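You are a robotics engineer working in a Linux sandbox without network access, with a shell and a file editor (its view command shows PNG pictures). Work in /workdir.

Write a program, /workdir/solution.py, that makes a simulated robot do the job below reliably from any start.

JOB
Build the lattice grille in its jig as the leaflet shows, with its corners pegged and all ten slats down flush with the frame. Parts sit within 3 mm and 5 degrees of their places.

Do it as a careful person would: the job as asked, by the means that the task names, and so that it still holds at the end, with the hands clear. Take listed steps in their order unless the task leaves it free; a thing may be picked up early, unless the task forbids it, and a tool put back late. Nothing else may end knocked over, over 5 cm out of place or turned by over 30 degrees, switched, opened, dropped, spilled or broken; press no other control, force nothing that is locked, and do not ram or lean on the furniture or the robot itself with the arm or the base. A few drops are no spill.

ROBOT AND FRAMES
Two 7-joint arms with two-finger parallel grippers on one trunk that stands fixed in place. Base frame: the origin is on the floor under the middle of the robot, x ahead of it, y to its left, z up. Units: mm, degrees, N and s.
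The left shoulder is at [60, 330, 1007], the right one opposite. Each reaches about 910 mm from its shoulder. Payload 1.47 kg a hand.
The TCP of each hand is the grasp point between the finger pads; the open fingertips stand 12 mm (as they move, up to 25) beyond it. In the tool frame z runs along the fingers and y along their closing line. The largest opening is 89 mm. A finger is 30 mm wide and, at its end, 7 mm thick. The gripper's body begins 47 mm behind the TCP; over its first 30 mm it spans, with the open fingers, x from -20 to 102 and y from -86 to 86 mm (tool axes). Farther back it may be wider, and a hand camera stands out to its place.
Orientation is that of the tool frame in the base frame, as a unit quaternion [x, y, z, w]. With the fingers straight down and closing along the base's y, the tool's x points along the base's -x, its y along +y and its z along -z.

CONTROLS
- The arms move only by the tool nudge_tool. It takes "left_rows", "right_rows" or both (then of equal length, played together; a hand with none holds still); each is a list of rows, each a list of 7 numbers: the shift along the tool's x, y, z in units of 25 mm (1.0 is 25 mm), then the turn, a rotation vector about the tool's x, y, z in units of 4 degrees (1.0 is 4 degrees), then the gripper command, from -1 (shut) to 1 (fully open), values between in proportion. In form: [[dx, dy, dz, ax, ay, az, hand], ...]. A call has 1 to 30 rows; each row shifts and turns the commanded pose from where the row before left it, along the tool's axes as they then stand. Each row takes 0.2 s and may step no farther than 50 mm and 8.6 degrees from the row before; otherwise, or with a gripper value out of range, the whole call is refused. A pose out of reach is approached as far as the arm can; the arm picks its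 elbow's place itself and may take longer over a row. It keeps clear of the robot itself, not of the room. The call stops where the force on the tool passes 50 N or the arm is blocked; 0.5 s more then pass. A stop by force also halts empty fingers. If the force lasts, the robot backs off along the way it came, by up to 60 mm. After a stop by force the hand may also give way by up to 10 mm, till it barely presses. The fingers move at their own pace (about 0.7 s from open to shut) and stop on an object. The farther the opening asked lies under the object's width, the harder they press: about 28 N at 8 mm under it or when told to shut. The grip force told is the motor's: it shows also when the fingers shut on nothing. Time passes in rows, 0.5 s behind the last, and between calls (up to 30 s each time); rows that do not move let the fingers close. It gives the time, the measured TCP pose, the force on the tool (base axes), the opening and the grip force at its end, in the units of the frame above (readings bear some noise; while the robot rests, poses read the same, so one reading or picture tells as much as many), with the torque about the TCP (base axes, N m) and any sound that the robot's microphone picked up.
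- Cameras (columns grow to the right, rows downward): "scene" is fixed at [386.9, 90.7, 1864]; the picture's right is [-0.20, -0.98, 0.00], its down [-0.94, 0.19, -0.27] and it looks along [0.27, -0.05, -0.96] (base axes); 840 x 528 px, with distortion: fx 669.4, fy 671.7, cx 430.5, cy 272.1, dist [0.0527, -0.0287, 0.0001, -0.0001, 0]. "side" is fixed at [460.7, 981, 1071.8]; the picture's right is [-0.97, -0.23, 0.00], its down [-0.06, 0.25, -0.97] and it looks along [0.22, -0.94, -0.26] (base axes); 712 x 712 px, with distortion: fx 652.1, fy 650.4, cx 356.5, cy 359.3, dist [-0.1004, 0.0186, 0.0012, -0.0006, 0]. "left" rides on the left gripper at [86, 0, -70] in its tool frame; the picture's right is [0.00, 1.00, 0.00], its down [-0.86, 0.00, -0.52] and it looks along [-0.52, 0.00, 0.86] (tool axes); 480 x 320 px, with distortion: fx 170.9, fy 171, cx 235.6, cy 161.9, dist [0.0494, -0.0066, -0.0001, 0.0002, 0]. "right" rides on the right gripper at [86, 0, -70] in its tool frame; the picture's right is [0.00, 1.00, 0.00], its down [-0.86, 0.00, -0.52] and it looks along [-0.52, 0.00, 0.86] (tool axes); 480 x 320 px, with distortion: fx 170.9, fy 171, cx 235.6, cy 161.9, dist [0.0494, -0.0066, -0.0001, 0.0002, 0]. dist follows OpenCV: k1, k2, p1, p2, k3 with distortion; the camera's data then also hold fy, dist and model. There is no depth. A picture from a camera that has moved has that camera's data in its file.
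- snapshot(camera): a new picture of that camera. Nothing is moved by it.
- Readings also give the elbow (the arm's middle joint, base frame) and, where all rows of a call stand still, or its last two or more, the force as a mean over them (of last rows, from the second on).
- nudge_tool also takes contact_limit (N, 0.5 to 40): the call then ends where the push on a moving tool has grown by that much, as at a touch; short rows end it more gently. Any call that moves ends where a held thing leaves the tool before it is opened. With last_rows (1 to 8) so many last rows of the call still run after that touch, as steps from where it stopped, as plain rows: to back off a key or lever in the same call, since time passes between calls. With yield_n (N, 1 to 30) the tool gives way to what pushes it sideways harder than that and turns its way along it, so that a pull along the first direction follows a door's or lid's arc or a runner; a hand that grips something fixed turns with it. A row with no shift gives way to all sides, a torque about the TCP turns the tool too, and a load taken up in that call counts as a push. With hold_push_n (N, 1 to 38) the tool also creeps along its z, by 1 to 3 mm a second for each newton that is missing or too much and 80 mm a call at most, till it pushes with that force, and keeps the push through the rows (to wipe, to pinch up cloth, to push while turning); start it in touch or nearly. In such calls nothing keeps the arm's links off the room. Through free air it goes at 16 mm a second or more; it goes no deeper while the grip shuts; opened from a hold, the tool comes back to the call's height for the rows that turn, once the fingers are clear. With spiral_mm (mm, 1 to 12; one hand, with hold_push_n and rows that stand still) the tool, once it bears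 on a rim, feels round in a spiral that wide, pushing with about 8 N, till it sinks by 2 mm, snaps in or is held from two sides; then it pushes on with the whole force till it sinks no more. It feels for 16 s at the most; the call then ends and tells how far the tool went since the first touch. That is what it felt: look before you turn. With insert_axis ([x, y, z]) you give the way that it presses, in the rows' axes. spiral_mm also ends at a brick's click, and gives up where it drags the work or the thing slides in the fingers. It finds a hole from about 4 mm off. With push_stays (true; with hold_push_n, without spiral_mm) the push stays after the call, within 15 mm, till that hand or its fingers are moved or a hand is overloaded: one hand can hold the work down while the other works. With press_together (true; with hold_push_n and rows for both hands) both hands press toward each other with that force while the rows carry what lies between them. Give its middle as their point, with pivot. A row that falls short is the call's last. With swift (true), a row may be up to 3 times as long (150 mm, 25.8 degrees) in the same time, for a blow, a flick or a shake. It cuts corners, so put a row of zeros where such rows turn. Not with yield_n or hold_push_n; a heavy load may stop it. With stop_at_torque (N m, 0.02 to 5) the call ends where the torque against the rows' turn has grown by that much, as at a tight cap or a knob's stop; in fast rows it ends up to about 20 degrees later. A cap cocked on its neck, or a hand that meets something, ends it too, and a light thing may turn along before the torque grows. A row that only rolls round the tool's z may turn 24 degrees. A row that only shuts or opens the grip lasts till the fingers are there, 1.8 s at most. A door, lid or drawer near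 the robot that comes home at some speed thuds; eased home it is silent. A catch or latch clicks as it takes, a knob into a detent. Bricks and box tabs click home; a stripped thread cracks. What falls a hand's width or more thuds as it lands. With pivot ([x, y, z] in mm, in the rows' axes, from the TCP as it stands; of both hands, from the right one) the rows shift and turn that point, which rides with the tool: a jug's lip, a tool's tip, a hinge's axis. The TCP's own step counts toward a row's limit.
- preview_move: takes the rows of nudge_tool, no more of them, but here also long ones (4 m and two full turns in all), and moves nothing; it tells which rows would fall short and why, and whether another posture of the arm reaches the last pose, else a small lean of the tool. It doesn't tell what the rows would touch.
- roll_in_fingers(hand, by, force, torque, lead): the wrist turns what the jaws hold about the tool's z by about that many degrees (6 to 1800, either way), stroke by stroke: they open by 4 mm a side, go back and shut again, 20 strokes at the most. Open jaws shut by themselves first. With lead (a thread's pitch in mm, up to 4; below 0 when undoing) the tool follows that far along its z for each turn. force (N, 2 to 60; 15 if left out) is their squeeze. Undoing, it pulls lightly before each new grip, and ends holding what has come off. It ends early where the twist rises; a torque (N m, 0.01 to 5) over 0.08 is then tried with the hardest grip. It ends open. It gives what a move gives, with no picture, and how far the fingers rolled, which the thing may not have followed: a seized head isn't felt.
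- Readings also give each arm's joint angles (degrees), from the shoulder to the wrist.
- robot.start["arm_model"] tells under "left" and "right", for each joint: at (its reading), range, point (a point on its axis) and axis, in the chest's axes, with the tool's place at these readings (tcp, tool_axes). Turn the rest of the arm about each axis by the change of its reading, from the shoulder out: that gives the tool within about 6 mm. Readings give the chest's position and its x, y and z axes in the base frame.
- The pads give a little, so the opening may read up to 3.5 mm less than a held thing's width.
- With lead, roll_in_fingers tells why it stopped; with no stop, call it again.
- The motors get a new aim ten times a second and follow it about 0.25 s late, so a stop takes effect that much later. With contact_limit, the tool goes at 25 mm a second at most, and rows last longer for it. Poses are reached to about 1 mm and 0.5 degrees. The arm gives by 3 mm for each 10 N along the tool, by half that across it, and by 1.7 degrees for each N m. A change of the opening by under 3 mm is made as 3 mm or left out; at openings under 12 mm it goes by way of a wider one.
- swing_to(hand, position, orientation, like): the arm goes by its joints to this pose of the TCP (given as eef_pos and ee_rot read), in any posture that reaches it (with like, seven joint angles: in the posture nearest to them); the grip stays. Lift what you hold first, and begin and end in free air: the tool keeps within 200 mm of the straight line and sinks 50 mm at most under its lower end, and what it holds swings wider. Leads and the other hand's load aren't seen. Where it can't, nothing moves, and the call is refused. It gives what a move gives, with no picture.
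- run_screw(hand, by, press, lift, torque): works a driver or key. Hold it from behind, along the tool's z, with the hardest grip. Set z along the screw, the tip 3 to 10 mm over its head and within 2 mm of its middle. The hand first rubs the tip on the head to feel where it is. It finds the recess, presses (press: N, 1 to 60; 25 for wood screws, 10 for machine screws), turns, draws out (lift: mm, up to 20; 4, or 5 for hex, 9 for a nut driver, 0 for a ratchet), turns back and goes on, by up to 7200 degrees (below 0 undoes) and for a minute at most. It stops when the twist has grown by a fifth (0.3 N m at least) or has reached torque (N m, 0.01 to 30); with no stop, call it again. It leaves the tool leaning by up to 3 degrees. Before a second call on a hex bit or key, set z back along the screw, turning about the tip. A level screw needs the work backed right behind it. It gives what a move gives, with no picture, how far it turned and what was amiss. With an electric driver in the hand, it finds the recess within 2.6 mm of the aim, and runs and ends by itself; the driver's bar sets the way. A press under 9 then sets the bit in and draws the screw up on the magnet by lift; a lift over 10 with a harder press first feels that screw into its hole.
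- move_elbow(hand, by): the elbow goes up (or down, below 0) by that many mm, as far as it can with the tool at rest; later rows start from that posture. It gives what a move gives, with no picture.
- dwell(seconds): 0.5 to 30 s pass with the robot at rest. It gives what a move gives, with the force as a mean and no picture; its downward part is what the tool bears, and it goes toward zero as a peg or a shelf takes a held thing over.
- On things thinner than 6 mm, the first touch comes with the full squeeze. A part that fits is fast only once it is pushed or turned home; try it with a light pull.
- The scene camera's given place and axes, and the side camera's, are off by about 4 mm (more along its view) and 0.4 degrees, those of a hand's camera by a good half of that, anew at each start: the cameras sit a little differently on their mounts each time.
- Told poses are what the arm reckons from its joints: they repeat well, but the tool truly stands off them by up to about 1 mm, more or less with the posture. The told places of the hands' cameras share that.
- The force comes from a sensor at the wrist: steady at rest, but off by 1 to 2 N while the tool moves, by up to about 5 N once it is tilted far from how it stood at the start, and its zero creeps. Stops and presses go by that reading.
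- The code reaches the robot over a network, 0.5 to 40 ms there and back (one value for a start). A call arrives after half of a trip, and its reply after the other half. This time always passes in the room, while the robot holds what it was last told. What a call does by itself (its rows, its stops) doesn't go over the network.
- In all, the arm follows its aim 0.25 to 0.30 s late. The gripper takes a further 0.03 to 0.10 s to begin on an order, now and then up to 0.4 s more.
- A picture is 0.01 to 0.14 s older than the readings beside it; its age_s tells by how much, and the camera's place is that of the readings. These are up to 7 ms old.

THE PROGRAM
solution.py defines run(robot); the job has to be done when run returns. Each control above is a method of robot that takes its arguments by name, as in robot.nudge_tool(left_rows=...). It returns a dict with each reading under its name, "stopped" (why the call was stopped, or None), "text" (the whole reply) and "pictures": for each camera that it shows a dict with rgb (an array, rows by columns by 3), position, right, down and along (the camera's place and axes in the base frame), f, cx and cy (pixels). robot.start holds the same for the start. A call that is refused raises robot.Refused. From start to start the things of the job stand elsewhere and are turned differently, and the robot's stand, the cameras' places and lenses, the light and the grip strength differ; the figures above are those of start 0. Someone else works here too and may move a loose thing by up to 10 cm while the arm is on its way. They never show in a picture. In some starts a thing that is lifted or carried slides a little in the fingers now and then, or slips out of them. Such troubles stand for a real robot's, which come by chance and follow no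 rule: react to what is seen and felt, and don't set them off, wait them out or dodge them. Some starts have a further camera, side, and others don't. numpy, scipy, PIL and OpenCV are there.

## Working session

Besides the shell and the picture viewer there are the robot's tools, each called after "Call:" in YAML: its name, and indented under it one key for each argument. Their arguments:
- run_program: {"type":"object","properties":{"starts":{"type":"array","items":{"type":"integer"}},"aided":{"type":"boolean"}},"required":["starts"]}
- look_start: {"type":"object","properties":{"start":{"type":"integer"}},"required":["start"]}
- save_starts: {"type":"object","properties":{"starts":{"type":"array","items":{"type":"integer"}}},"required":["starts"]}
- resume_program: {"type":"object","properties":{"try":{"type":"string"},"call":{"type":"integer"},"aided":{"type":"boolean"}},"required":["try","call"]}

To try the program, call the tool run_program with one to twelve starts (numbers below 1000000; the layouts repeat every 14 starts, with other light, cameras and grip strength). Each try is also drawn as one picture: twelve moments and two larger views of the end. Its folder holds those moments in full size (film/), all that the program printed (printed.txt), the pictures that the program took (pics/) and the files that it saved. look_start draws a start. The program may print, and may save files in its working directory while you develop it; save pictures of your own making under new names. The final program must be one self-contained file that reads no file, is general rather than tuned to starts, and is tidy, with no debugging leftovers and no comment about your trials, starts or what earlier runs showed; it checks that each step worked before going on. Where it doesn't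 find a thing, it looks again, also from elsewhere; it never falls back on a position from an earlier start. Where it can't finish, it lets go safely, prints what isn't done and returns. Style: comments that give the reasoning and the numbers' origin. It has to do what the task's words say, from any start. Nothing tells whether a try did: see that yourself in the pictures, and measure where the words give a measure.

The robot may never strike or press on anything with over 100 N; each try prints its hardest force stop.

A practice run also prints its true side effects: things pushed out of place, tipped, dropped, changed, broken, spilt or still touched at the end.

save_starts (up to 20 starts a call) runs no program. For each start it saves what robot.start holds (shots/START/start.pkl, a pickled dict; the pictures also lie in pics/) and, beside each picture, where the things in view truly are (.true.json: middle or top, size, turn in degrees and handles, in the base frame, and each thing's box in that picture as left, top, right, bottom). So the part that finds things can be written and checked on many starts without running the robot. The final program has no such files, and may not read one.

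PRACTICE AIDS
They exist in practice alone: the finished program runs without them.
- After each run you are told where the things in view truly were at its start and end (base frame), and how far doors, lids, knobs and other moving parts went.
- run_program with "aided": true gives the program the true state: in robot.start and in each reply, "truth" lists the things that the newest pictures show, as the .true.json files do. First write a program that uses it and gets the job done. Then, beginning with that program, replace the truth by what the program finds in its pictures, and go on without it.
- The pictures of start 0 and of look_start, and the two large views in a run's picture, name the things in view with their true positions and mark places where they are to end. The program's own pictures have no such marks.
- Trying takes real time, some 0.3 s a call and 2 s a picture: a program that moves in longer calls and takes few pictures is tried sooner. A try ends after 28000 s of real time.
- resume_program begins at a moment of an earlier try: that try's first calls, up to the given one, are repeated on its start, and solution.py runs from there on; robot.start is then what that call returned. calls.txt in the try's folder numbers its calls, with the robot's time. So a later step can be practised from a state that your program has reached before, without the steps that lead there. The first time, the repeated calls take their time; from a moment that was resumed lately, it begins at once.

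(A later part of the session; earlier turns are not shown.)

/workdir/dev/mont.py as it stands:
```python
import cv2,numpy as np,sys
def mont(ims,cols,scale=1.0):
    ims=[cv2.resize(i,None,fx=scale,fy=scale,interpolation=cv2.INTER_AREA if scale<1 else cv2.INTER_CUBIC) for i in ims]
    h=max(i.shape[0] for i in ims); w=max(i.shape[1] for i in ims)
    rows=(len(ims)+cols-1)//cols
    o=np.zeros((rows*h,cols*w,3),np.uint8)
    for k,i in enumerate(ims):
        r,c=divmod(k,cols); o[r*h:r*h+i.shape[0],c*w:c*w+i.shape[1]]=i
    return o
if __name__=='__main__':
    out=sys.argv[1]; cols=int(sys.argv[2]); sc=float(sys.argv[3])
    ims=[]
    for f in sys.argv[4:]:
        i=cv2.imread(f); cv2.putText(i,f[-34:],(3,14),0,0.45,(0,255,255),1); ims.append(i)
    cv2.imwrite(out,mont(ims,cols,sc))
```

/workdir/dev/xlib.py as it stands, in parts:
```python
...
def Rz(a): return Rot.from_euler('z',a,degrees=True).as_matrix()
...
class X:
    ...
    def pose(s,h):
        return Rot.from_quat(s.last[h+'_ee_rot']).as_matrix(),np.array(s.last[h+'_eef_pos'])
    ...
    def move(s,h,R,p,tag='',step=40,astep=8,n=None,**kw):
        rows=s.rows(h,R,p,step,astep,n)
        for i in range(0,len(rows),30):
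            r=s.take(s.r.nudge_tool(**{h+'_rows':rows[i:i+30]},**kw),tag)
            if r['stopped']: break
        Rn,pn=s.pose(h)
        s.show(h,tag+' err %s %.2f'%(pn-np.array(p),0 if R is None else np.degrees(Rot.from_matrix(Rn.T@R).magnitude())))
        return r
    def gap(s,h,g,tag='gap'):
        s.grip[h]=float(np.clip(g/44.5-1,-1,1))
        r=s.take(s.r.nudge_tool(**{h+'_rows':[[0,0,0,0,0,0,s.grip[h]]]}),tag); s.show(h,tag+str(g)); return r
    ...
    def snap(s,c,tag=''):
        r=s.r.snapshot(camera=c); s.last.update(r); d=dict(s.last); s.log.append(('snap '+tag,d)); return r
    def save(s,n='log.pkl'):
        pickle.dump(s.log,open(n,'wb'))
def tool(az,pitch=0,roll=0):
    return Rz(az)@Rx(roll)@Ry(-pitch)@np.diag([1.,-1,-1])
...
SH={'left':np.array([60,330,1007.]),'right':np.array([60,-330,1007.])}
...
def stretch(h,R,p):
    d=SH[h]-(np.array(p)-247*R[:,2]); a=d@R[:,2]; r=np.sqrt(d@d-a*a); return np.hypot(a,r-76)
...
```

View /workdir/dev/out/a.png

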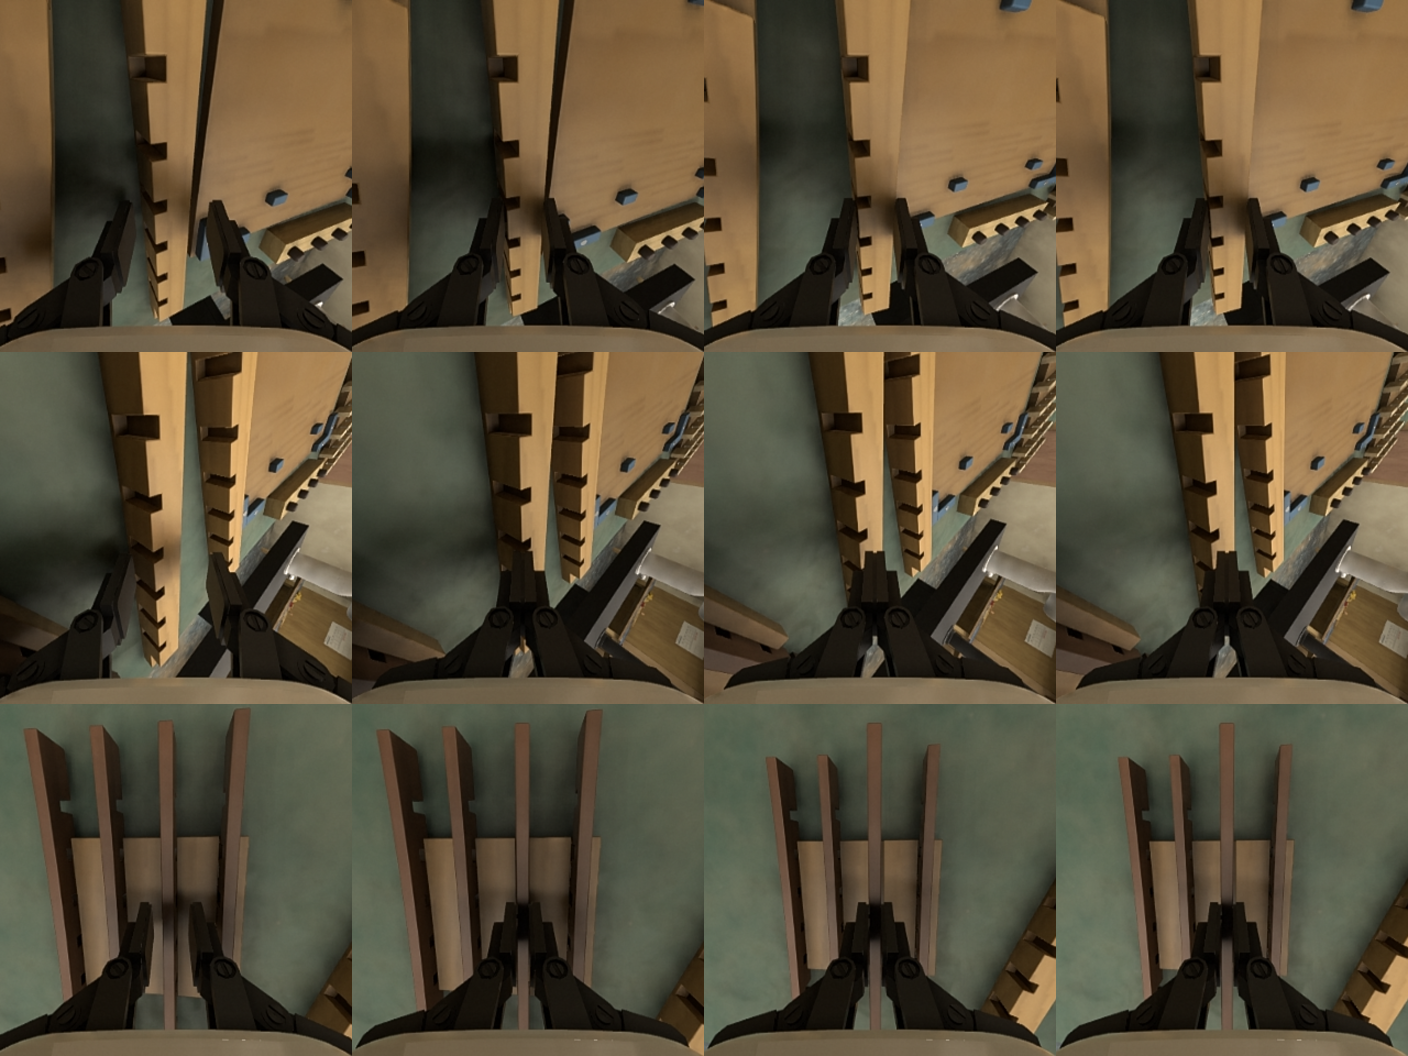

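```bash
cd /workdir/dev; cat > v0.py <<'E'
import numpy as np, cv2, pickle
from scipy.spatial.transform import Rotation as Rot
from scipy.ndimage import gaussian_filter1d
np.set_printoptions(precision=2,suppress=True,linewidth=170)
def frame(p=(0,0,0),yaw=0):
    T=np.eye(4); T[:3,:3]=Rot.from_euler('z',yaw,degrees=True).as_matrix(); T[:3,3]=p; return T
def twist(v):
    T=np.eye(4); T[:3,:3]=Rot.from_rotvec(v[3:],degrees=True).as_matrix(); T[:3,3]=v[:3]; return T
def ap(T,P): return P@T[:3,:3].T+T[:3,3]
class Shape:
    def __init__(s,name,boxes,circles=(),step=2.5):
        s.name=name; b=np.sort(np.array(boxes,float).reshape(-1,3,2),axis=2); s.lo=b[...,0]; s.hi=b[...,1]
        P=[];D=[]
        for a in range(3):
            u,v=(a+1)%3,(a+2)%3
            cuts=np.unique(b[:,a].round(3)); ts=[]
            for c0,c1 in zip(cuts,cuts[1:]):
                n=int((c1-c0-2)/step)+1 if c1-c0>2 else 0
                ts+=list((c0+c1)/2+(np.arange(n)-(n-1)/2)*step)
            g=np.zeros((len(ts),len(np.unique(b[:,u].round(3))),len(np.unique(b[:,v].round(3))),3))
            g[...,a],g[...,u],g[...,v]=np.meshgrid(ts,np.unique(b[:,u].round(3)),np.unique(b[:,v].round(3)),indexing='ij'); g=g.reshape(-1,3)
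            e=np.eye(3)*0.02
            cnt=sum(s.inside(g+i*e[u]+j*e[v]).astype(int) for i in(-1,1) for j in(-1,1))
            k=cnt==1
            P.append(g[k]); D.append(np.tile(np.eye(3)[a],(k.sum(),1)))
        s.nline=sum(map(len,P)); s.cn=[]
        for cx,cy,cz,r in circles:
            t=np.linspace(0,2*np.pi,16,endpoint=False)
            P.append(np.c_[cx+r*np.cos(t),cy+r*np.sin(t),0*t+cz]); D.append(np.c_[-np.sin(t),np.cos(t),0*t])
        s.P=np.vstack(P); s.D=np.vstack(D)
    def inside(s,P): return ((P[:,None]>s.lo)&(P[:,None]<s.hi)).all(2).any(1)
def cast(bodies,o,d):
    best=np.full(len(d),np.inf); face=np.full(len(d),-1.)
    for k,(sh,T) in enumerate(bodies):
        oo=(o-T[:3,3])@T[:3,:3]; dd=d@T[:3,:3]; inv=1/np.where(abs(dd)<1e-9,1e-9,dd)
        t0=(sh.lo.min(0)-oo)*inv; t1=(sh.hi.max(0)-oo)*inv
        idx=np.where(np.minimum(t0,t1).max(1)<np.maximum(t0,t1).min(1))[0]
        if not len(idx): continue
        t0=(sh.lo-oo)*inv[idx,None]; t1=(sh.hi-oo)*inv[idx,None]
        tn=np.minimum(t0,t1); t=tn.max(2); t=np.where((t<np.maximum(t0,t1).min(2))&(t>0),t,np.inf)
        j=t.argmin(1); r=np.arange(len(idx)); tt=t[r,j]; ax=tn[r,j].argmax(1); ok=tt<best[idx]
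        i=idx[ok]; best[i]=tt[ok]; face[i]=k*1e4+ax[ok]*1e3+500+np.round(oo[ax[ok]]+tt[ok]*dd[i,ax[ok]],1)
    return best,face
class View:
    def __init__(s,p,cam):
        s.cam=cam; s.p=p; s.T0=np.eye(4); s.T0[:3,:3]=Rot.from_matrix(np.c_[p['right'],p['down'],p['along']]).as_matrix(); s.T0[:3,3]=p['position']; s.T=s.T0
        s.img=p['rgb'].astype(np.float32); s.K=np.array([[p['f'],0,p['cx']],[0,p['fy'],p['cy']],[0,0,1]]); s.dist=np.array(p['dist'])
    def proj(s,P):
        d=(P-s.T[:3,3])@s.T[:3,:3]; z=np.maximum(d[...,2],1); x=d[...,0]/z; y=d[...,1]/z
        k1,k2,p1,p2,k3=s.dist; r2=np.minimum(x*x+y*y,4); k=1+r2*(k1+r2*(k2+r2*k3))
        return np.stack([s.K[0,0]*(x*k+2*p1*x*y+p2*(r2+2*x*x))+s.K[0,2],s.K[1,1]*(y*k+p1*(r2+2*y*y)+2*p2*x*y)+s.K[1,2]],-1)
    def rays(s,uv):
        n=cv2.undistortPointsIter(uv.reshape(-1,1,2).astype(float),s.K,s.dist,None,None,(3,20,1e-6)).reshape(-1,2); d=np.c_[n,np.ones(len(n))]
        return (d/np.linalg.norm(d,axis=1)[:,None])@s.T[:3,:3].T
CAM=np.eye(4); CAM[:3,:3]=np.array([[0,1,0],[-.8562,0,-.5167],[-.5167,0,.8562]]).T; CAM[:3,3]=[85.6,0,-70]
def gripper(g):
    e=np.interp(g,[0,24,40,60,89],[25,25.4,24.3,21.3,12.5]); g/=2
    return Shape('grip',[(-17,17,s*(g-1.5),s*(g+9),e-45,e+2) for s in(-1,1)]+[(-17,17,s*g,s*(g+15),e-45,e-14) for s in(-1,1)]+[(-18,18,s*g,s*(g+45),-70,e-38) for s in(-1,1)]+[(-25,25,-70,70,-150,-42)],step=50)
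def measure(v,bodies,k,R=3.0,clean=2.2):
    sh,T=bodies[k]; P=ap(T,sh.P); uv=v.proj(P); h,w=v.img.shape[:2]
    t=v.proj(P+sh.D@T[:3,:3].T)-uv; L=np.linalg.norm(t,axis=1); dep=np.linalg.norm(P-v.T[:3,3],axis=1)
    i=np.where((uv>6).all(1)&(uv<[w-7,h-7]).all(1)&(L*dep/v.K[0,0]>0.35)&((P-v.T[:3,3])@v.T[:3,2]>20)&((dep<330)|(v.cam=='scene')))[0]
    if not len(i): return None
    t=t[i]/L[i,None]; n=np.c_[-t[:,1],t[:,0]]; uv=uv[i]
    allb=bodies+([(gripper(v.gap),v.T0@np.linalg.inv(CAM))] if v.cam!='scene' else [])
    dd,ff=cast(allb,v.T[:3,3],v.rays(uv[:,None]+n[:,None]*np.array([-clean,-.05,.05,clean])[:,None])); dd=dd.reshape(-1,4); ff=ff.reshape(-1,4)
    ok=(abs(dd[:,1:3].min(1)-dep[i])<1.5)&(ff[:,0]==ff[:,1])&(ff[:,2]==ff[:,3])
    i,t,n,uv=i[ok],t[ok],n[ok],uv[ok]
    if not len(i): return None
    o=np.arange(-R-2,R+2.01,.25); g=(uv[:,None,None]+n[:,None,None]*o[:,None,None]+t[:,None,None]*np.array([-1,0,1.])[:,None]).astype(np.float32)
    pr=cv2.remap(v.img,g[...,0].reshape(len(i),-1),g[...,1].reshape(len(i),-1),cv2.INTER_CUBIC).reshape(len(i),len(o),3,3).mean(2)
    gr=np.linalg.norm(gaussian_filter1d(pr,2.5,axis=1,order=1),axis=2)*4
    j=(gr*np.exp(-.5*(o/R)**2))[:,8:-8].argmax(1)+8; r=np.arange(len(i))
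    for _ in range(3): j=np.clip(j+(gr[r,j+1]>gr[r,j])-(gr[r,j-1]>gr[r,j]).astype(int),2,len(o)-3)
    a,b,c=gr[r,j-1],gr[r,j],gr[r,j+1]; d=o[j]+.125*(a-c)/np.minimum(a-2*b+c,-1e-6)
    ok=(b>9)&(abs(d)<R)&(b>=a)&(b>=c)
    return i[ok],uv[ok],n[ok],d[ok]
def jac(v,P,n):
    uv=v.proj(P); return np.stack([((v.proj(P+e*.1)-uv)*n).sum(1)*10 for e in np.eye(3)],1)
def posejac(G,P,T):
    return np.c_[G@T[:3,:3],np.cross(P-T[:3,3],G)@T[:3,:3]*np.pi/180]
def draw(v,bodies,sc=3):
    im=cv2.resize(v.p['rgb'][...,::-1],None,fx=sc,fy=sc,interpolation=cv2.INTER_CUBIC)
    for k in range(len(bodies)):
        m=measure(v,bodies,k,R=6,clean=.1)
        if m:
            for p in m[1]: cv2.circle(im,tuple(((p+.5)*sc-.5).round().astype(int).tolist()),1,(0,255,255),-1)
    return im
def views(run):
    L=pickle.load(open(f'/workdir/runs/{run}/log.pkl','rb')); out=[]
    for t,r in L:
        if t.startswith('snap'):
            c,p=list(r['pictures'].items())[0]; v=View(p,c); v.gap=r.get(c+'_finger_gap',0); v.r=r; out.append(v)
    return out
E
cat > geo.py <<'E'
from v0 import *
from mont import mont
import sys,json,os
p=dict(pitch=33.5,RL=137.25,SL=103.75,W=12,H=28,lap=14,Rsh=113,Ssh=79.5,nw=4.4,nd=4,nb=4,Rh=125.25,Sh=91.75,hr=4.7,
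 ML=87,WL=120.5,t=4,mw=4.4,mz=12,ww=4.4,wz=12,SH=24,bx=121,by=154,bz=8,bh=16,ix=104.5,ox=118,iy=138,oy=151.5,ey=98,ex=80,sx0=68,sx1=79,sy0=59,sy1=75,
 kx=89,ky=19,kz=27,kp=46,pr=6,pz=39,mrx=52,mry=111,wrx=60,wry=73,rz=16)
if os.path.exists('geo.json'): p.update(json.load(open('geo.json')))
def comb(L,n,pitch,w):
    c=(np.arange(n)-(n-1)/2)*pitch; e=np.r_[-L,np.c_[c-w,c+w].ravel(),L]; return e.reshape(-1,2)
def shapes(p):
    globals().update(p); S={}
    S['rail']=Shape('rail',[(-Rsh,Rsh,-W,nd,0,H),(-Rsh,Rsh,nd,W,0,nb)]+[(a,b,nd,W,nb,H) for a,b in comb(Rsh,6,pitch,nw)]+[(s*Rsh,s*RL,-W,W,0,lap) for s in(-1,1)],[(s*Rh,0,lap,hr) for s in(-1,1)])
    S['stile']=Shape('stile',[(-Ssh,Ssh,-W,nd,0,H),(-Ssh,Ssh,nd,W,0,nb)]+[(a,b,nd,W,nb,H) for a,b in comb(Ssh,4,pitch,nw)]+[(s*Ssh,s*SL,-W,W,lap,H) for s in(-1,1)],[(s*Sh,0,H,hr) for s in(-1,1)])
    S['maple']=Shape('maple',[(-ML,ML,-t,t,0,mz)]+[(a,b,-t,t,mz,SH) for a,b in comb(ML,4,pitch,mw)])
    S['walnut']=Shape('walnut',[(-WL,WL,-t,t,wz,SH)]+[(a,b,-t,t,0,wz) for a,b in comb(WL,6,pitch,ww)])
    S['jig']=Shape('jig',[(-bx,bx,-by,by,0,bz)]+[q for a in(-1,1) for b in(-1,1) for q in[(a*ix,a*ox,b*ey,b*iy,bz,bh),(a*ex,a*ox,b*iy,b*oy,bz,bh),(a*sx0,a*sx1,b*sy0,b*sy1,bz,bh)]])
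    S['block']=Shape('block',[(-kx,kx,-ky,ky,0,kz)])
    S['mrack']=Shape('mrack',[(-mrx,mrx,-mry,mry,0,rz)]); S['wrack']=Shape('wrack',[(-wrx,wrx,-wry,wry,0,rz)])
    return S
B=[['jig',frame((738,12,740))],['rail',frame((684,205,740),2)],['rail',frame((676,285,740),-14)],['stile',frame((800,-324,740),-95)],['stile',frame((888,-194,740),-102)],['block',frame((575,-29,740),-93)],
 ['mrack',frame((635.7,-252.3,740),-86)],['wrack',frame((695.7,425.2,740),6.3)]]
B+=[['maple',frame((635.7,-252.3,746),-86)@frame((0,38*(i-2.5),0))] for i in range(6)]+[['walnut',frame((695.7,425.2,746),6.3)@frame((0,38*(i-1.5),0))] for i in range(4)]
V=views('003_start0')[1:45]; C={'left':np.eye(4),'right':np.eye(4)}
if os.path.exists('geo.pkl'): B,C=pickle.load(open('geo.pkl','rb'))
fixed=['H','SH','nb','kp','pr','pz']; names=[k for k in p if k not in fixed]
for it,R in enumerate(eval(sys.argv[1])):
    S=shapes(p); dP={}
    for k in names:
        S2=shapes({**p,k:p[k]+.004})
        for n in S:
            if S[n].P.shape==S2[n].P.shape:
                d=(S2[n].P-S[n].P)/.004
                if 0<abs(d).max()<8: dP[n,k]=d
    bodies=[(S[n],T) for n,T in B]; A=[];y=[];who=[]; N=12+6*len(B)+len(names)+6*len(V)
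    for vi,v in enumerate(V):
        if not hasattr(v,'e'): v.e=np.zeros(6)
        v.T=v.T0@C[v.cam]@twist(v.e)
        for k,(sh,T) in enumerate(bodies):
            m=measure(v,bodies,k,R)
            if m is None or not len(m[0]): continue
            i,uv,n,d=m; P=ap(T,sh.P[i]); G=jac(v,P,n); a=np.zeros((len(i),N),np.float32); c=0 if v.cam=='left' else 6
            a[:,c:c+6]=-posejac(G,P,v.T); a[:,12+6*k:18+6*k]=posejac(G,P,T); o=12+6*len(B)+len(names)+6*vi; a[:,o:o+6]=a[:,c:c+6]
            for j,q in enumerate(names):
                if (sh.name,q) in dP: a[:,12+6*len(B)+j]=((G@T[:3,:3])*dP[sh.name,q][i]).sum(1)
            A.append(a);y.append(d);who+=[(c,k)]*len(d)
    A=np.vstack(A);y=np.concatenate(y);who=np.array(who); x=np.zeros(N)
    sig=np.r_[[3,3,3,.4,.4,.4]*2,[5,5,.001,.001,.001,2]*len(B),[2]*len(names),[.06,.06,.06,.01,.01,.01]*len(V)]
    x0=np.r_[np.zeros(N-6*len(V)),np.concatenate([v.e for v in V])]
    for s in (R/2,R/3,R/5,R/5):
        w=(1/(1+((y-A@x)/s)**2)**2/.4**2).astype(np.float32); x=np.linalg.solve((A.T*w)@A+np.diag(sig**-2.),(A.T*w)@y-x0/sig**2)
    r=y-A@x; print(R,len(y),[round(float(np.median(abs(r[who[:,0]==c]))),2) for c in(0,6)])
    C['left']=C['left']@twist(x[:6]);C['right']=C['right']@twist(x[6:12])
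    for k in range(len(B)): B[k][1]=B[k][1]@twist(x[12+6*k:18+6*k])
    for j,q in enumerate(names): p[q]=round(float(p[q]+x[12+6*len(B)+j]),2)
    for vi,v in enumerate(V): o=12+6*len(B)+len(names)+6*vi; v.e=v.e+x[o:o+6]
print(p)
for c in C: print(c,C[c][:3,3],Rot.from_matrix(C[c][:3,:3]).as_rotvec(degrees=True))
for n,T in B: print(n,T[:3,3],round(np.degrees(np.arctan2(T[1,0],T[0,0])),2),end='; ')
print('\nview err sd',np.std([v.e for v in V],0))
json.dump(p,open('geo.json','w')); pickle.dump((B,C),open('geo.pkl','wb'))
S=shapes(p); bodies=[(S[n],T) for n,T in B]
cv2.imwrite('out/a.png',mont([draw(V[i],bodies,2) for i in eval(sys.argv[2])],2))
E
rm -f geo.json geo.pkl; time python3 geo.py "[5,5,4,4,3,3,2,2]" "[1,29]"
```

```text
5 37011 [0.18, 0.29]
5 37380 [0.18, 0.26]
4 35338 [0.17, 0.25]
4 35993 [0.16, 0.24]
3 34305 [0.16, 0.23]
3 35690 [0.15, 0.23]
2 34842 [0.15, 0.23]
2 34805 [0.15, 0.23]
{'pitch': 33.39, 'RL': 136.81, 'SL': 103.19, 'W': 11.88, 'H': 28, 'lap': 13.96, 'Rsh': 112.38, 'Ssh': 79.14, 'nw': 4.4, 'nd': 3.94, 'nb': 4, 'Rh': 125.06, 'Sh': 91.31, 'hr': 4.11, 'ML': 86.74, 'WL': 119.93, 't': 3.98, 'mw': 4.37, 'mz': 12.0, 'ww': 4.61, 'wz': 12.0, 'SH': 24, 'bx': 121.85, 'by': 153.71, 'bz': 8.88, 'bh': 18.15, 'ix': 104.59, 'ox': 117.68, 'iy': 140.87, 'oy': 148.52, 'ey': 104.2, 'ex': 74.76, 'sx0': 68.48, 'sx1': 78.05, 'sy0': 68.32, 'sy1': 65.43, 'kx': 88.02, 'ky': 17.16, 'kz': 27.1, 'kp': 46, 'pr': 6, 'pz': 39, 'mrx': 54.64, 'mry': 109.04, 'wrx': 61.83, 'wry': 70.72, 'rz': 13.59}
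left [ 0.5  -0.28 -2.22] [-0.03 -0.    0.18]
right [ 1.84  2.25 -0.03] [ 0.07 -0.17 -0.14]
jig [734.89   9.86 740.  ] -0.04; rail [684.09 206.04 740.  ] 1.63; rail [675.42 285.32 740.  ] -13.71; stile [ 799.41 -323.22  740.  ] -95.26; stile [ 888.02 -194.06  740.  ] -101.77; block [574.5  -28.45 740.  ] -93.2; mrack [ 635.84 -259.41  740.  ] -86.08; wrack [695.54 425.88 740.  ] 6.3; maple [ 540.59 -258.13  746.  ] -86.22; maple [ 578.61 -255.64  746.  ] -86.19; maple [ 616.52 -253.11  746.  ] -86.22; maple [ 654.47 -250.58  746.  ] -86.2; maple [ 692.41 -248.04  746.  ] -86.21; maple [ 730.32 -245.6   746.  ] -86.18; walnut [701.94 369.18 746.  ] 6.32; walnut [697.77 407.03 746.  ] 6.29; walnut [693.56 444.73 746.  ] 6.25; walnut [689.18 482.64 746.  ] 6.3; 
view err sd [0.2  0.25 0.2  0.03 0.03 0.02]
real	0m43.768s
user	0m46.620s
sys	0m2.350s
```

View /workdir/dev/out/a.png

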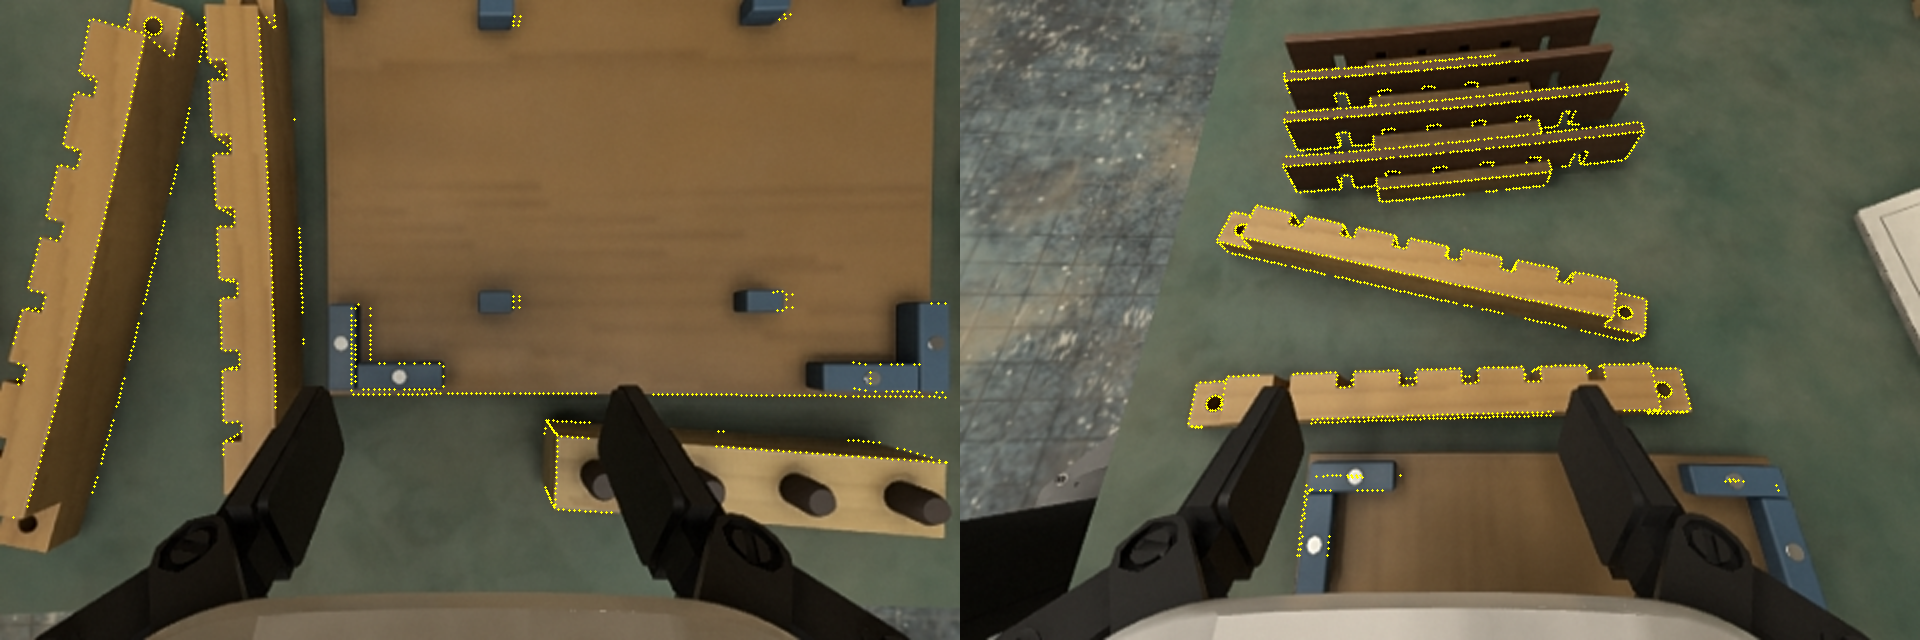

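```bash
cd /workdir/dev; python3 - <<'E'
import json,pickle
from v0 import *
p=json.load(open('geo.json')); p.update(iy=137.8,oy=150.8,sy0=59,sy1=75,ey=95,ex=75,bz=8,bh=20,kz=24,kx=89,ky=18,mry=111,rz=15)
json.dump(p,open('geo.json','w'))
B,C=pickle.load(open('geo.pkl','rb')); B[6][1]=frame((635.5,-251.8,740),-86.2); pickle.dump((B,C),open('geo.pkl','wb'))
E
python3 geo.py "[5,4,3,3,2,2,1.5,1.5]" "[1,10,9,3]"
```

```text
5 37245 [0.17, 0.26]
4 33834 [0.16, 0.24]
3 33073 [0.15, 0.23]
3 35100 [0.15, 0.23]
2 33773 [0.15, 0.23]
2 34310 [0.15, 0.23]
1.5 32699 [0.15, 0.24]
1.5 33842 [0.15, 0.24]
{'pitch': 33.38, 'RL': 136.78, 'SL': 103.19, 'W': 11.87, 'H': 28, 'lap': 13.95, 'Rsh': 112.36, 'Ssh': 79.35, 'nw': 4.41, 'nd': 3.94, 'nb': 4, 'Rh': 125.03, 'Sh': 91.28, 'hr': 4.1, 'ML': 86.73, 'WL': 119.92, 't': 3.99, 'mw': 4.4, 'mz': 12.0, 'ww': 4.61, 'wz': 12.0, 'SH': 24, 'bx': 121.73, 'by': 154.14, 'bz': 9.13, 'bh': 18.03, 'ix': 104.6, 'ox': 117.73, 'iy': 140.57, 'oy': 149.1, 'ey': 94.56, 'ex': 74.66, 'sx0': 68.51, 'sx1': 78.17, 'sy0': 65.23, 'sy1': 68.73, 'kx': 88.0, 'ky': 17.16, 'kz': 27.04, 'kp': 46, 'pr': 6, 'pz': 39, 'mrx': 53.05, 'mry': 109.05, 'wrx': 61.85, 'wry': 70.71, 'rz': 13.48}
left [ 0.47 -0.27 -2.2 ] [-0.02  0.    0.18]
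right [1.74 2.23 0.02] [ 0.07 -0.12 -0.15]
jig [734.86   9.4  740.  ] -0.04; rail [684.1  206.1  739.99] 1.64; rail [675.41 285.36 740.  ] -13.69; stile [ 799.48 -323.34  740.  ] -95.22; stile [ 887.97 -194.31  740.  ] -101.73; block [574.5  -28.53 740.  ] -93.2; mrack [ 635.23 -250.05  740.  ] -86.25; wrack [695.52 425.93 740.  ] 6.31; maple [ 540.68 -258.12  746.  ] -86.21; maple [ 578.67 -255.6   746.  ] -86.19; maple [ 616.57 -253.09  746.  ] -86.21; maple [ 654.53 -250.57  746.  ] -86.18; maple [ 692.49 -248.05  746.  ] -86.19; maple [ 730.37 -245.61  746.  ] -86.15; walnut [701.93 369.2  746.  ] 6.33; walnut [697.76 407.04 746.  ] 6.3; walnut [693.51 444.74 746.  ] 6.24; walnut [689.13 482.65 746.  ] 6.31; 
view err sd [0.16 0.21 0.13 0.02 0.02 0.01]
```

View /workdir/dev/out/a.png

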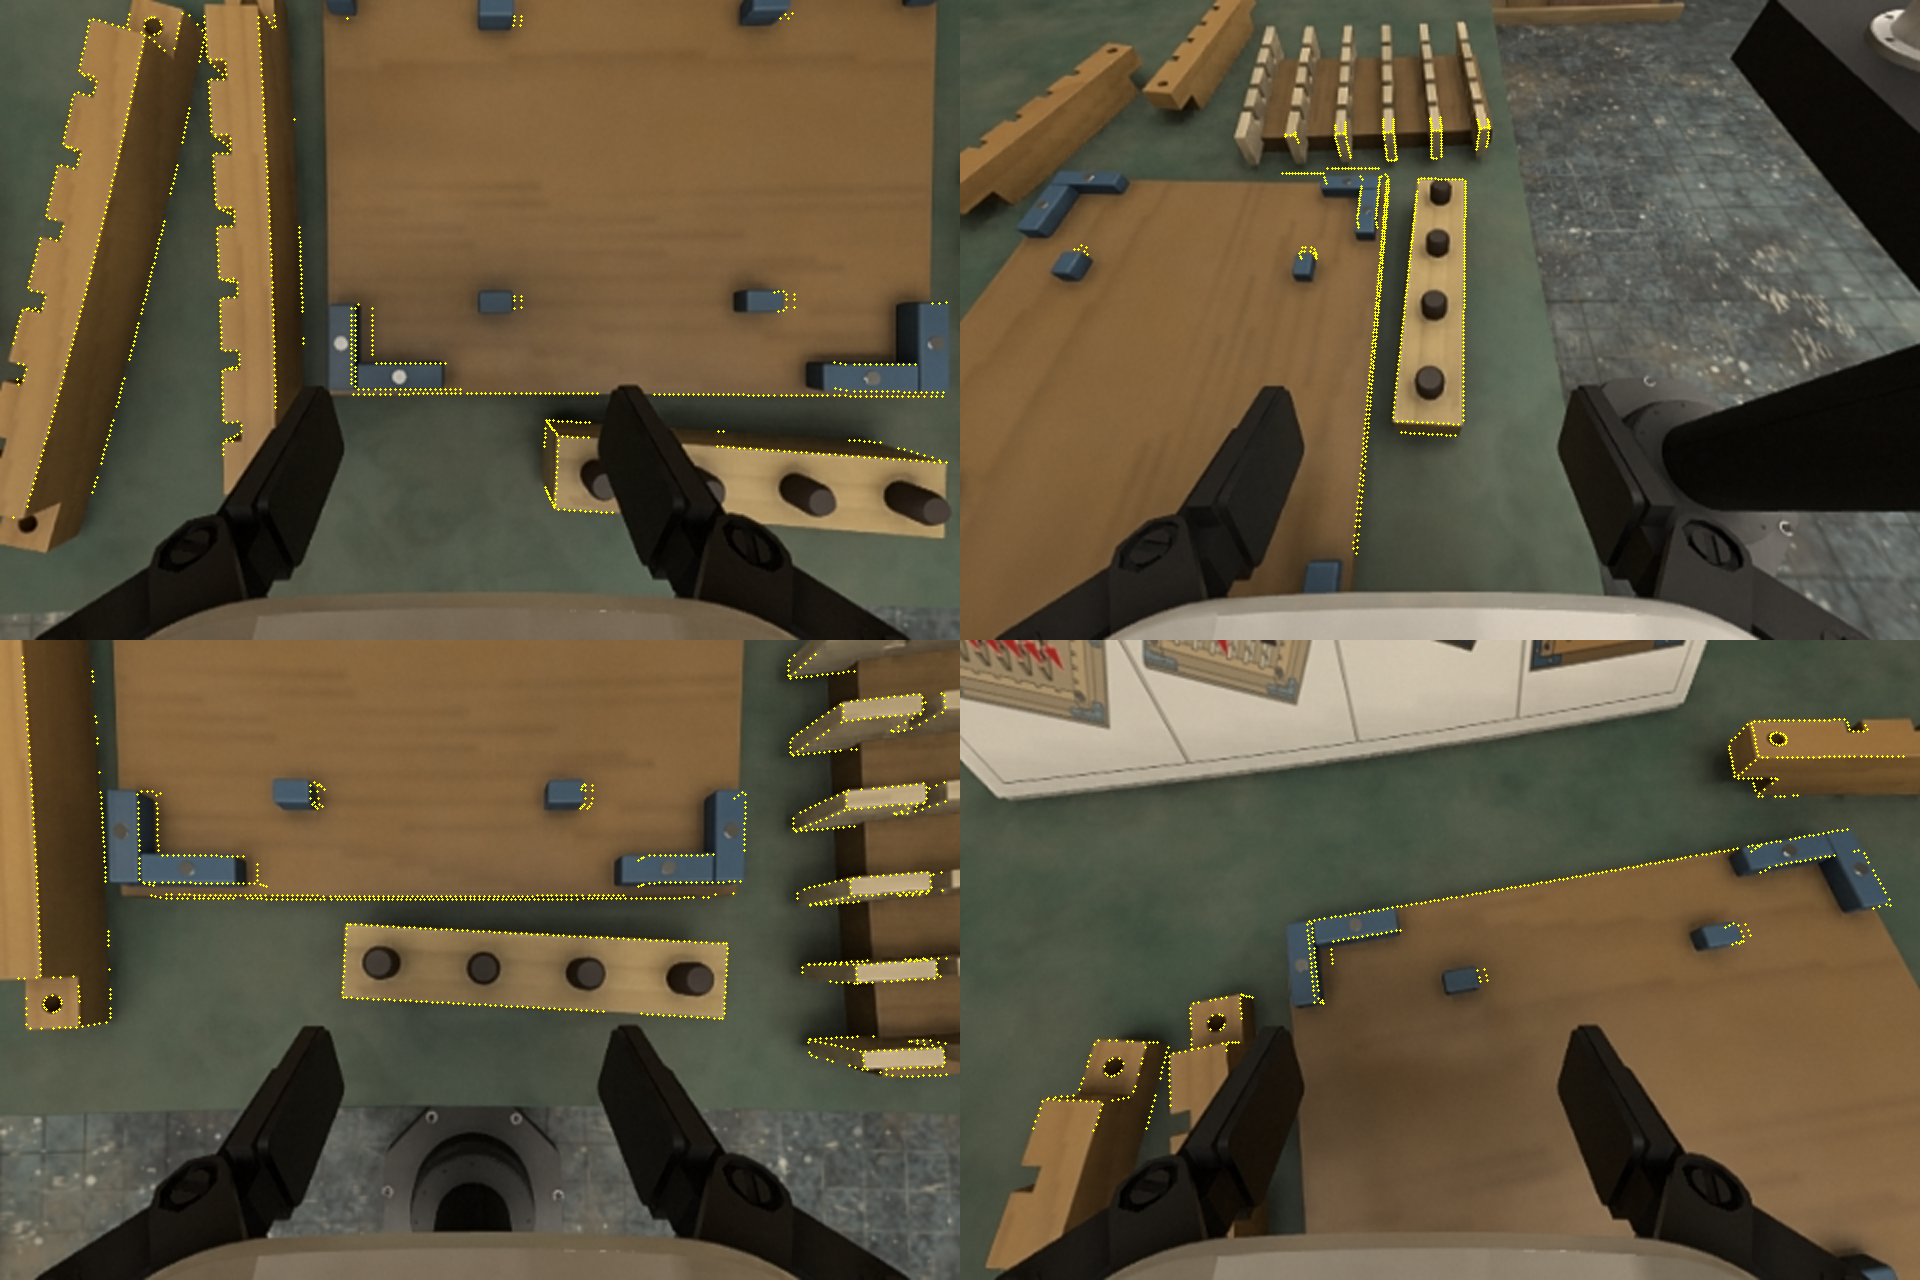

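```bash
cd /workdir/dev; python3 - <<'E'
import json,pickle
from v0 import *
p=json.load(open('geo.json')); p.update(iy=138.2,oy=151.2,sy0=59,sy1=75,ey=95,ex=75,bz=9,bh=18,by=155,mry=109)
json.dump(p,open('geo.json','w'))
B,C=pickle.load(open('geo.pkl','rb')); B[0][1]=frame((734.9,21.8,740),0);B[6][1]=frame((635.5,-251.8,740),-86.2); pickle.dump((B,C),open('geo.pkl','wb'))
E
python3 geo.py "[3,2,2,1.5,1.5]" "[1,9]" | tail -5 | cut -c1-620
python3 - <<'E'
from v0 import *
from mont import mont
B,C=pickle.load(open('geo.pkl','rb')); V=views('003_start0')
def ortho(v,T,z,xr,yr,s):
    v.T=v.T0@C[v.cam]
    X,Y=np.meshgrid(np.arange(*xr,1/s),np.arange(yr[1],yr[0],-1/s)); uv=v.proj(ap(T,np.stack([X,Y,0*X+z],-1))).astype(np.float32)
    o=cv2.remap(v.p['rgb'][...,::-1],uv[...,0],uv[...,1],cv2.INTER_CUBIC); return o
# peg heads: height at which two views agree
v1,v2=V[10],V[2]
for z in range(35,44):
    a=ortho(v1,B[5][1],z,(15,31),(-8,8),4).astype(float); b=ortho(v2,B[5][1],z,(15,31),(-8,8),4).astype(float)
    m=np.hypot(*np.mgrid[-32:32,-32:32])<22; print(z,round(a.sum(2)[m].std(),1),round(b.sum(2)[m].std(),1),end='; ')
for x in (-69,-23,23):
    a=ortho(v1,B[5][1],39,(x-12,x+12),(-12,12),8)[...,2]; m=a<135; ys,xs=np.nonzero(m); print('\npeg',x,xs.mean()/8-12,12-ys.mean()/8,'w',np.ptp(xs)/8,np.ptp(ys)/8,end='')
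V4=views('004_start0')
z=lambda v,y0,y1,x0,x1,s:cv2.resize((255*(v.p['rgb'][y0:y1,x0:x1,::-1]/255)**.7).astype(np.uint8),None,fx=s,fy=s,interpolation=cv2.INTER_CUBIC)
cv2.imwrite('out/a.png',mont([z(V4[0],30,100,180,260,6),z(V4[5],30,100,160,240,6),z(V[11],110,180,200,280,6),z(V[2],140,210,395,475,6)],4))
E
```

```text
{'pitch': 33.38, 'RL': 136.83, 'SL': 103.25, 'W': 11.87, 'H': 28, 'lap': 13.91, 'Rsh': 112.38, 'Ssh': 79.2, 'nw': 4.41, 'nd': 3.94, 'nb': 4, 'Rh': 125.07, 'Sh': 91.36, 'hr': 4.12, 'ML': 86.77, 'WL': 119.94, 't': 3.99, 'mw': 4.38, 'mz': 12.0, 'ww': 4.6, 'wz': 12.0, 'SH': 24, 'bx': 121.87, 'by': 155.56, 'bz': 8.81, 'bh': 18.23, 'ix': 104.6, 'ox': 117.67, 'iy': 138.08, 'oy': 151.28, 'ey': 94.05, 'ex': 74.58, 'sx0': 67.91, 'sx1': 78.71, 'sy0': 58.12, 'sy1': 75.49, 'kx': 88.05, 'ky': 17.16, 'kz': 27.11, 'kp': 46, 'pr': 6, 'pz': 39, 'mrx': 53.11, 'mry': 109.07, 'wrx': 61.85, 'wry': 70.72, 'rz': 13.48}
left [ 0.48 -0.3  -2.21] [-0.03 -0.    0.19]
right [ 1.78  2.23 -0.03] [ 0.07 -0.16 -0.13]
jig [734.93  20.14 740.  ] -0.05; rail [684.12 206.05 739.99] 1.62; rail [675.44 285.33 739.99] -13.71; stile [ 799.43 -323.25  740.  ] -95.25; stile [ 888.05 -194.07  740.  ] -101.77; block [574.51 -28.49 740.  ] -93.21; mrack [ 635.19 -250.03  740.  ] -86.25; wrack [695.56 425.92 740.  ] 6.3; maple [ 540.63 -258.11  746.  ] -86.22; maple [ 578.62 -255.6   746.  ] -86.2; maple [ 616.53 -253.1   746.  ] -86.23; maple [ 654.49 -250.58  746.  ] -86.2; maple [ 692.45 -248.05  746.  ] -86.2; maple [ 730.35 -245.61  746.  ] -86.17; walnut [701.97 369.18 746.  ] 6.32; walnut [697.81 407.03 746.  ] 6.28; walnut [693.57 
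view err sd [0.19 0.23 0.16 0.02 0.03 0.01]
35 27.8 56.1; 36 23.8 48.7; 37 20.7 35.8; 38 19.1 25.7; 39 18.4 64.7; 40 19.0 93.5; 41 24.2 106.7; 42 35.3 110.7; 43 48.5 107.6; 
peg -69 3.426884800965018 -0.2561670687575397 w 19.625 23.875
peg -23 -0.11479698327442733 -0.2037681240085707 w 23.875 23.875
peg 23 -3.973665701282581 -0.012070748862225145 w 18.5 23.875
```

View /workdir/dev/out/a.png

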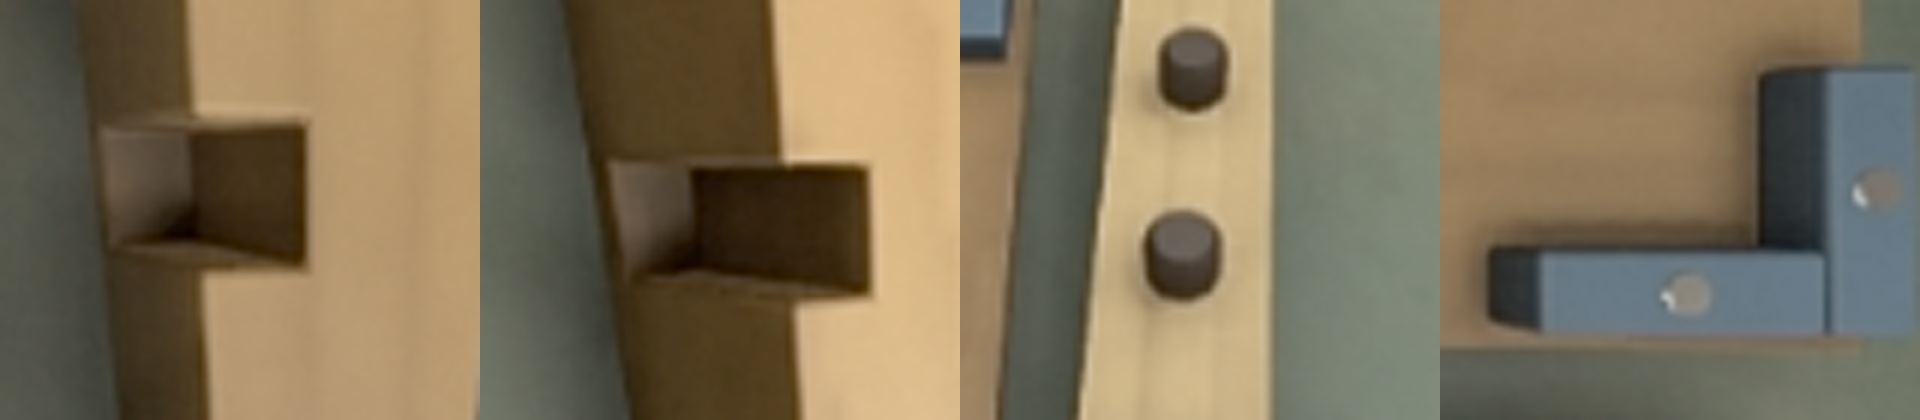

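```bash
cd /workdir; cat > dev/e4.py <<'E'
def run(robot):
    x=X(robot)
    h='right'
    tr=lambda r,n:print([(t['centre'],t['yaw'],t['tilt']) for t in r['truth'] if n in t['name']])
    try:
        x.move('left',tool(-90),[560,350,950],'a')
        x.move('right',tool(90),[560,-300,950],'a')
        x.gap(h,0)
        R=tool(-101.8,0,0); R=tool(-101.8,-14,45)
        T=Rz(-101.8); c=np.array([888,-194,740.])
        low=min([R@np.array([a,b,25]) for a in(-15,15) for b in(-7,7)],key=lambda v:v[2])
        p=c+T@np.array([5,12+7,28-4.5])-low
        print(stretch(h,R,p))
        x.move(h,R,p+[-10,0,50],'above'); x.move(h,R,p+[0,0,15],'above'); x.move(h,R,p,'down',step=3,contact_limit=5); x.snap(h)
        x.move(h,R,p+T@np.array([0,-35,0]),'drag',step=4,contact_limit=10);  tr(x.snap(h),'short')
        x.move(h,R,x.pose(h)[1]+[0,0,80],'up'); tr(x.snap(h),'short')
        x.gap(h,30)
        R=tool(35,15); p=np.array([578.4,40.4,768])-R@np.array([-15,0,25.3])-Rz(35)@np.array([9,0,0])
        x.move(h,R,p+[0,0,60],'above'); x.move(h,R,p,'down',step=5,contact_limit=5); x.snap(h)
        x.gap(h,0); x.snap(h)
        for k in range(3): x.move(h,R,p+[0,0,2*k+2],'pull')
        x.move(h,R,p+[0,0,50],'lift',step=10); tr(x.snap(h),'peg')
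        x.move(h,R,[560,-60,950],'a')
        for az in (90,0):
            x.move(h,tool(az),[520,-40,950],'g')
            x.move('left',tool(-90,100),[520,60,880],'g'); x.snap('left','peg')
            x.move('left',tool(-90,100),[520,200,900],'g')
        x.move('left',tool(-90),[560,350,950],'a')
        x.move(h,R,p+[0,0,50],'back');x.move(h,R,p+[0,0,30],'back');x.move(h,R,p+[0,0,-1],'put',step=3,contact_limit=6)
        x.gap(h,30); x.move(h,R,p+[0,0,60],'up')
    finally:
        x.save()
E
cat dev/xlib.py dev/e4.py > solution.py
```

```text
(no output)
```

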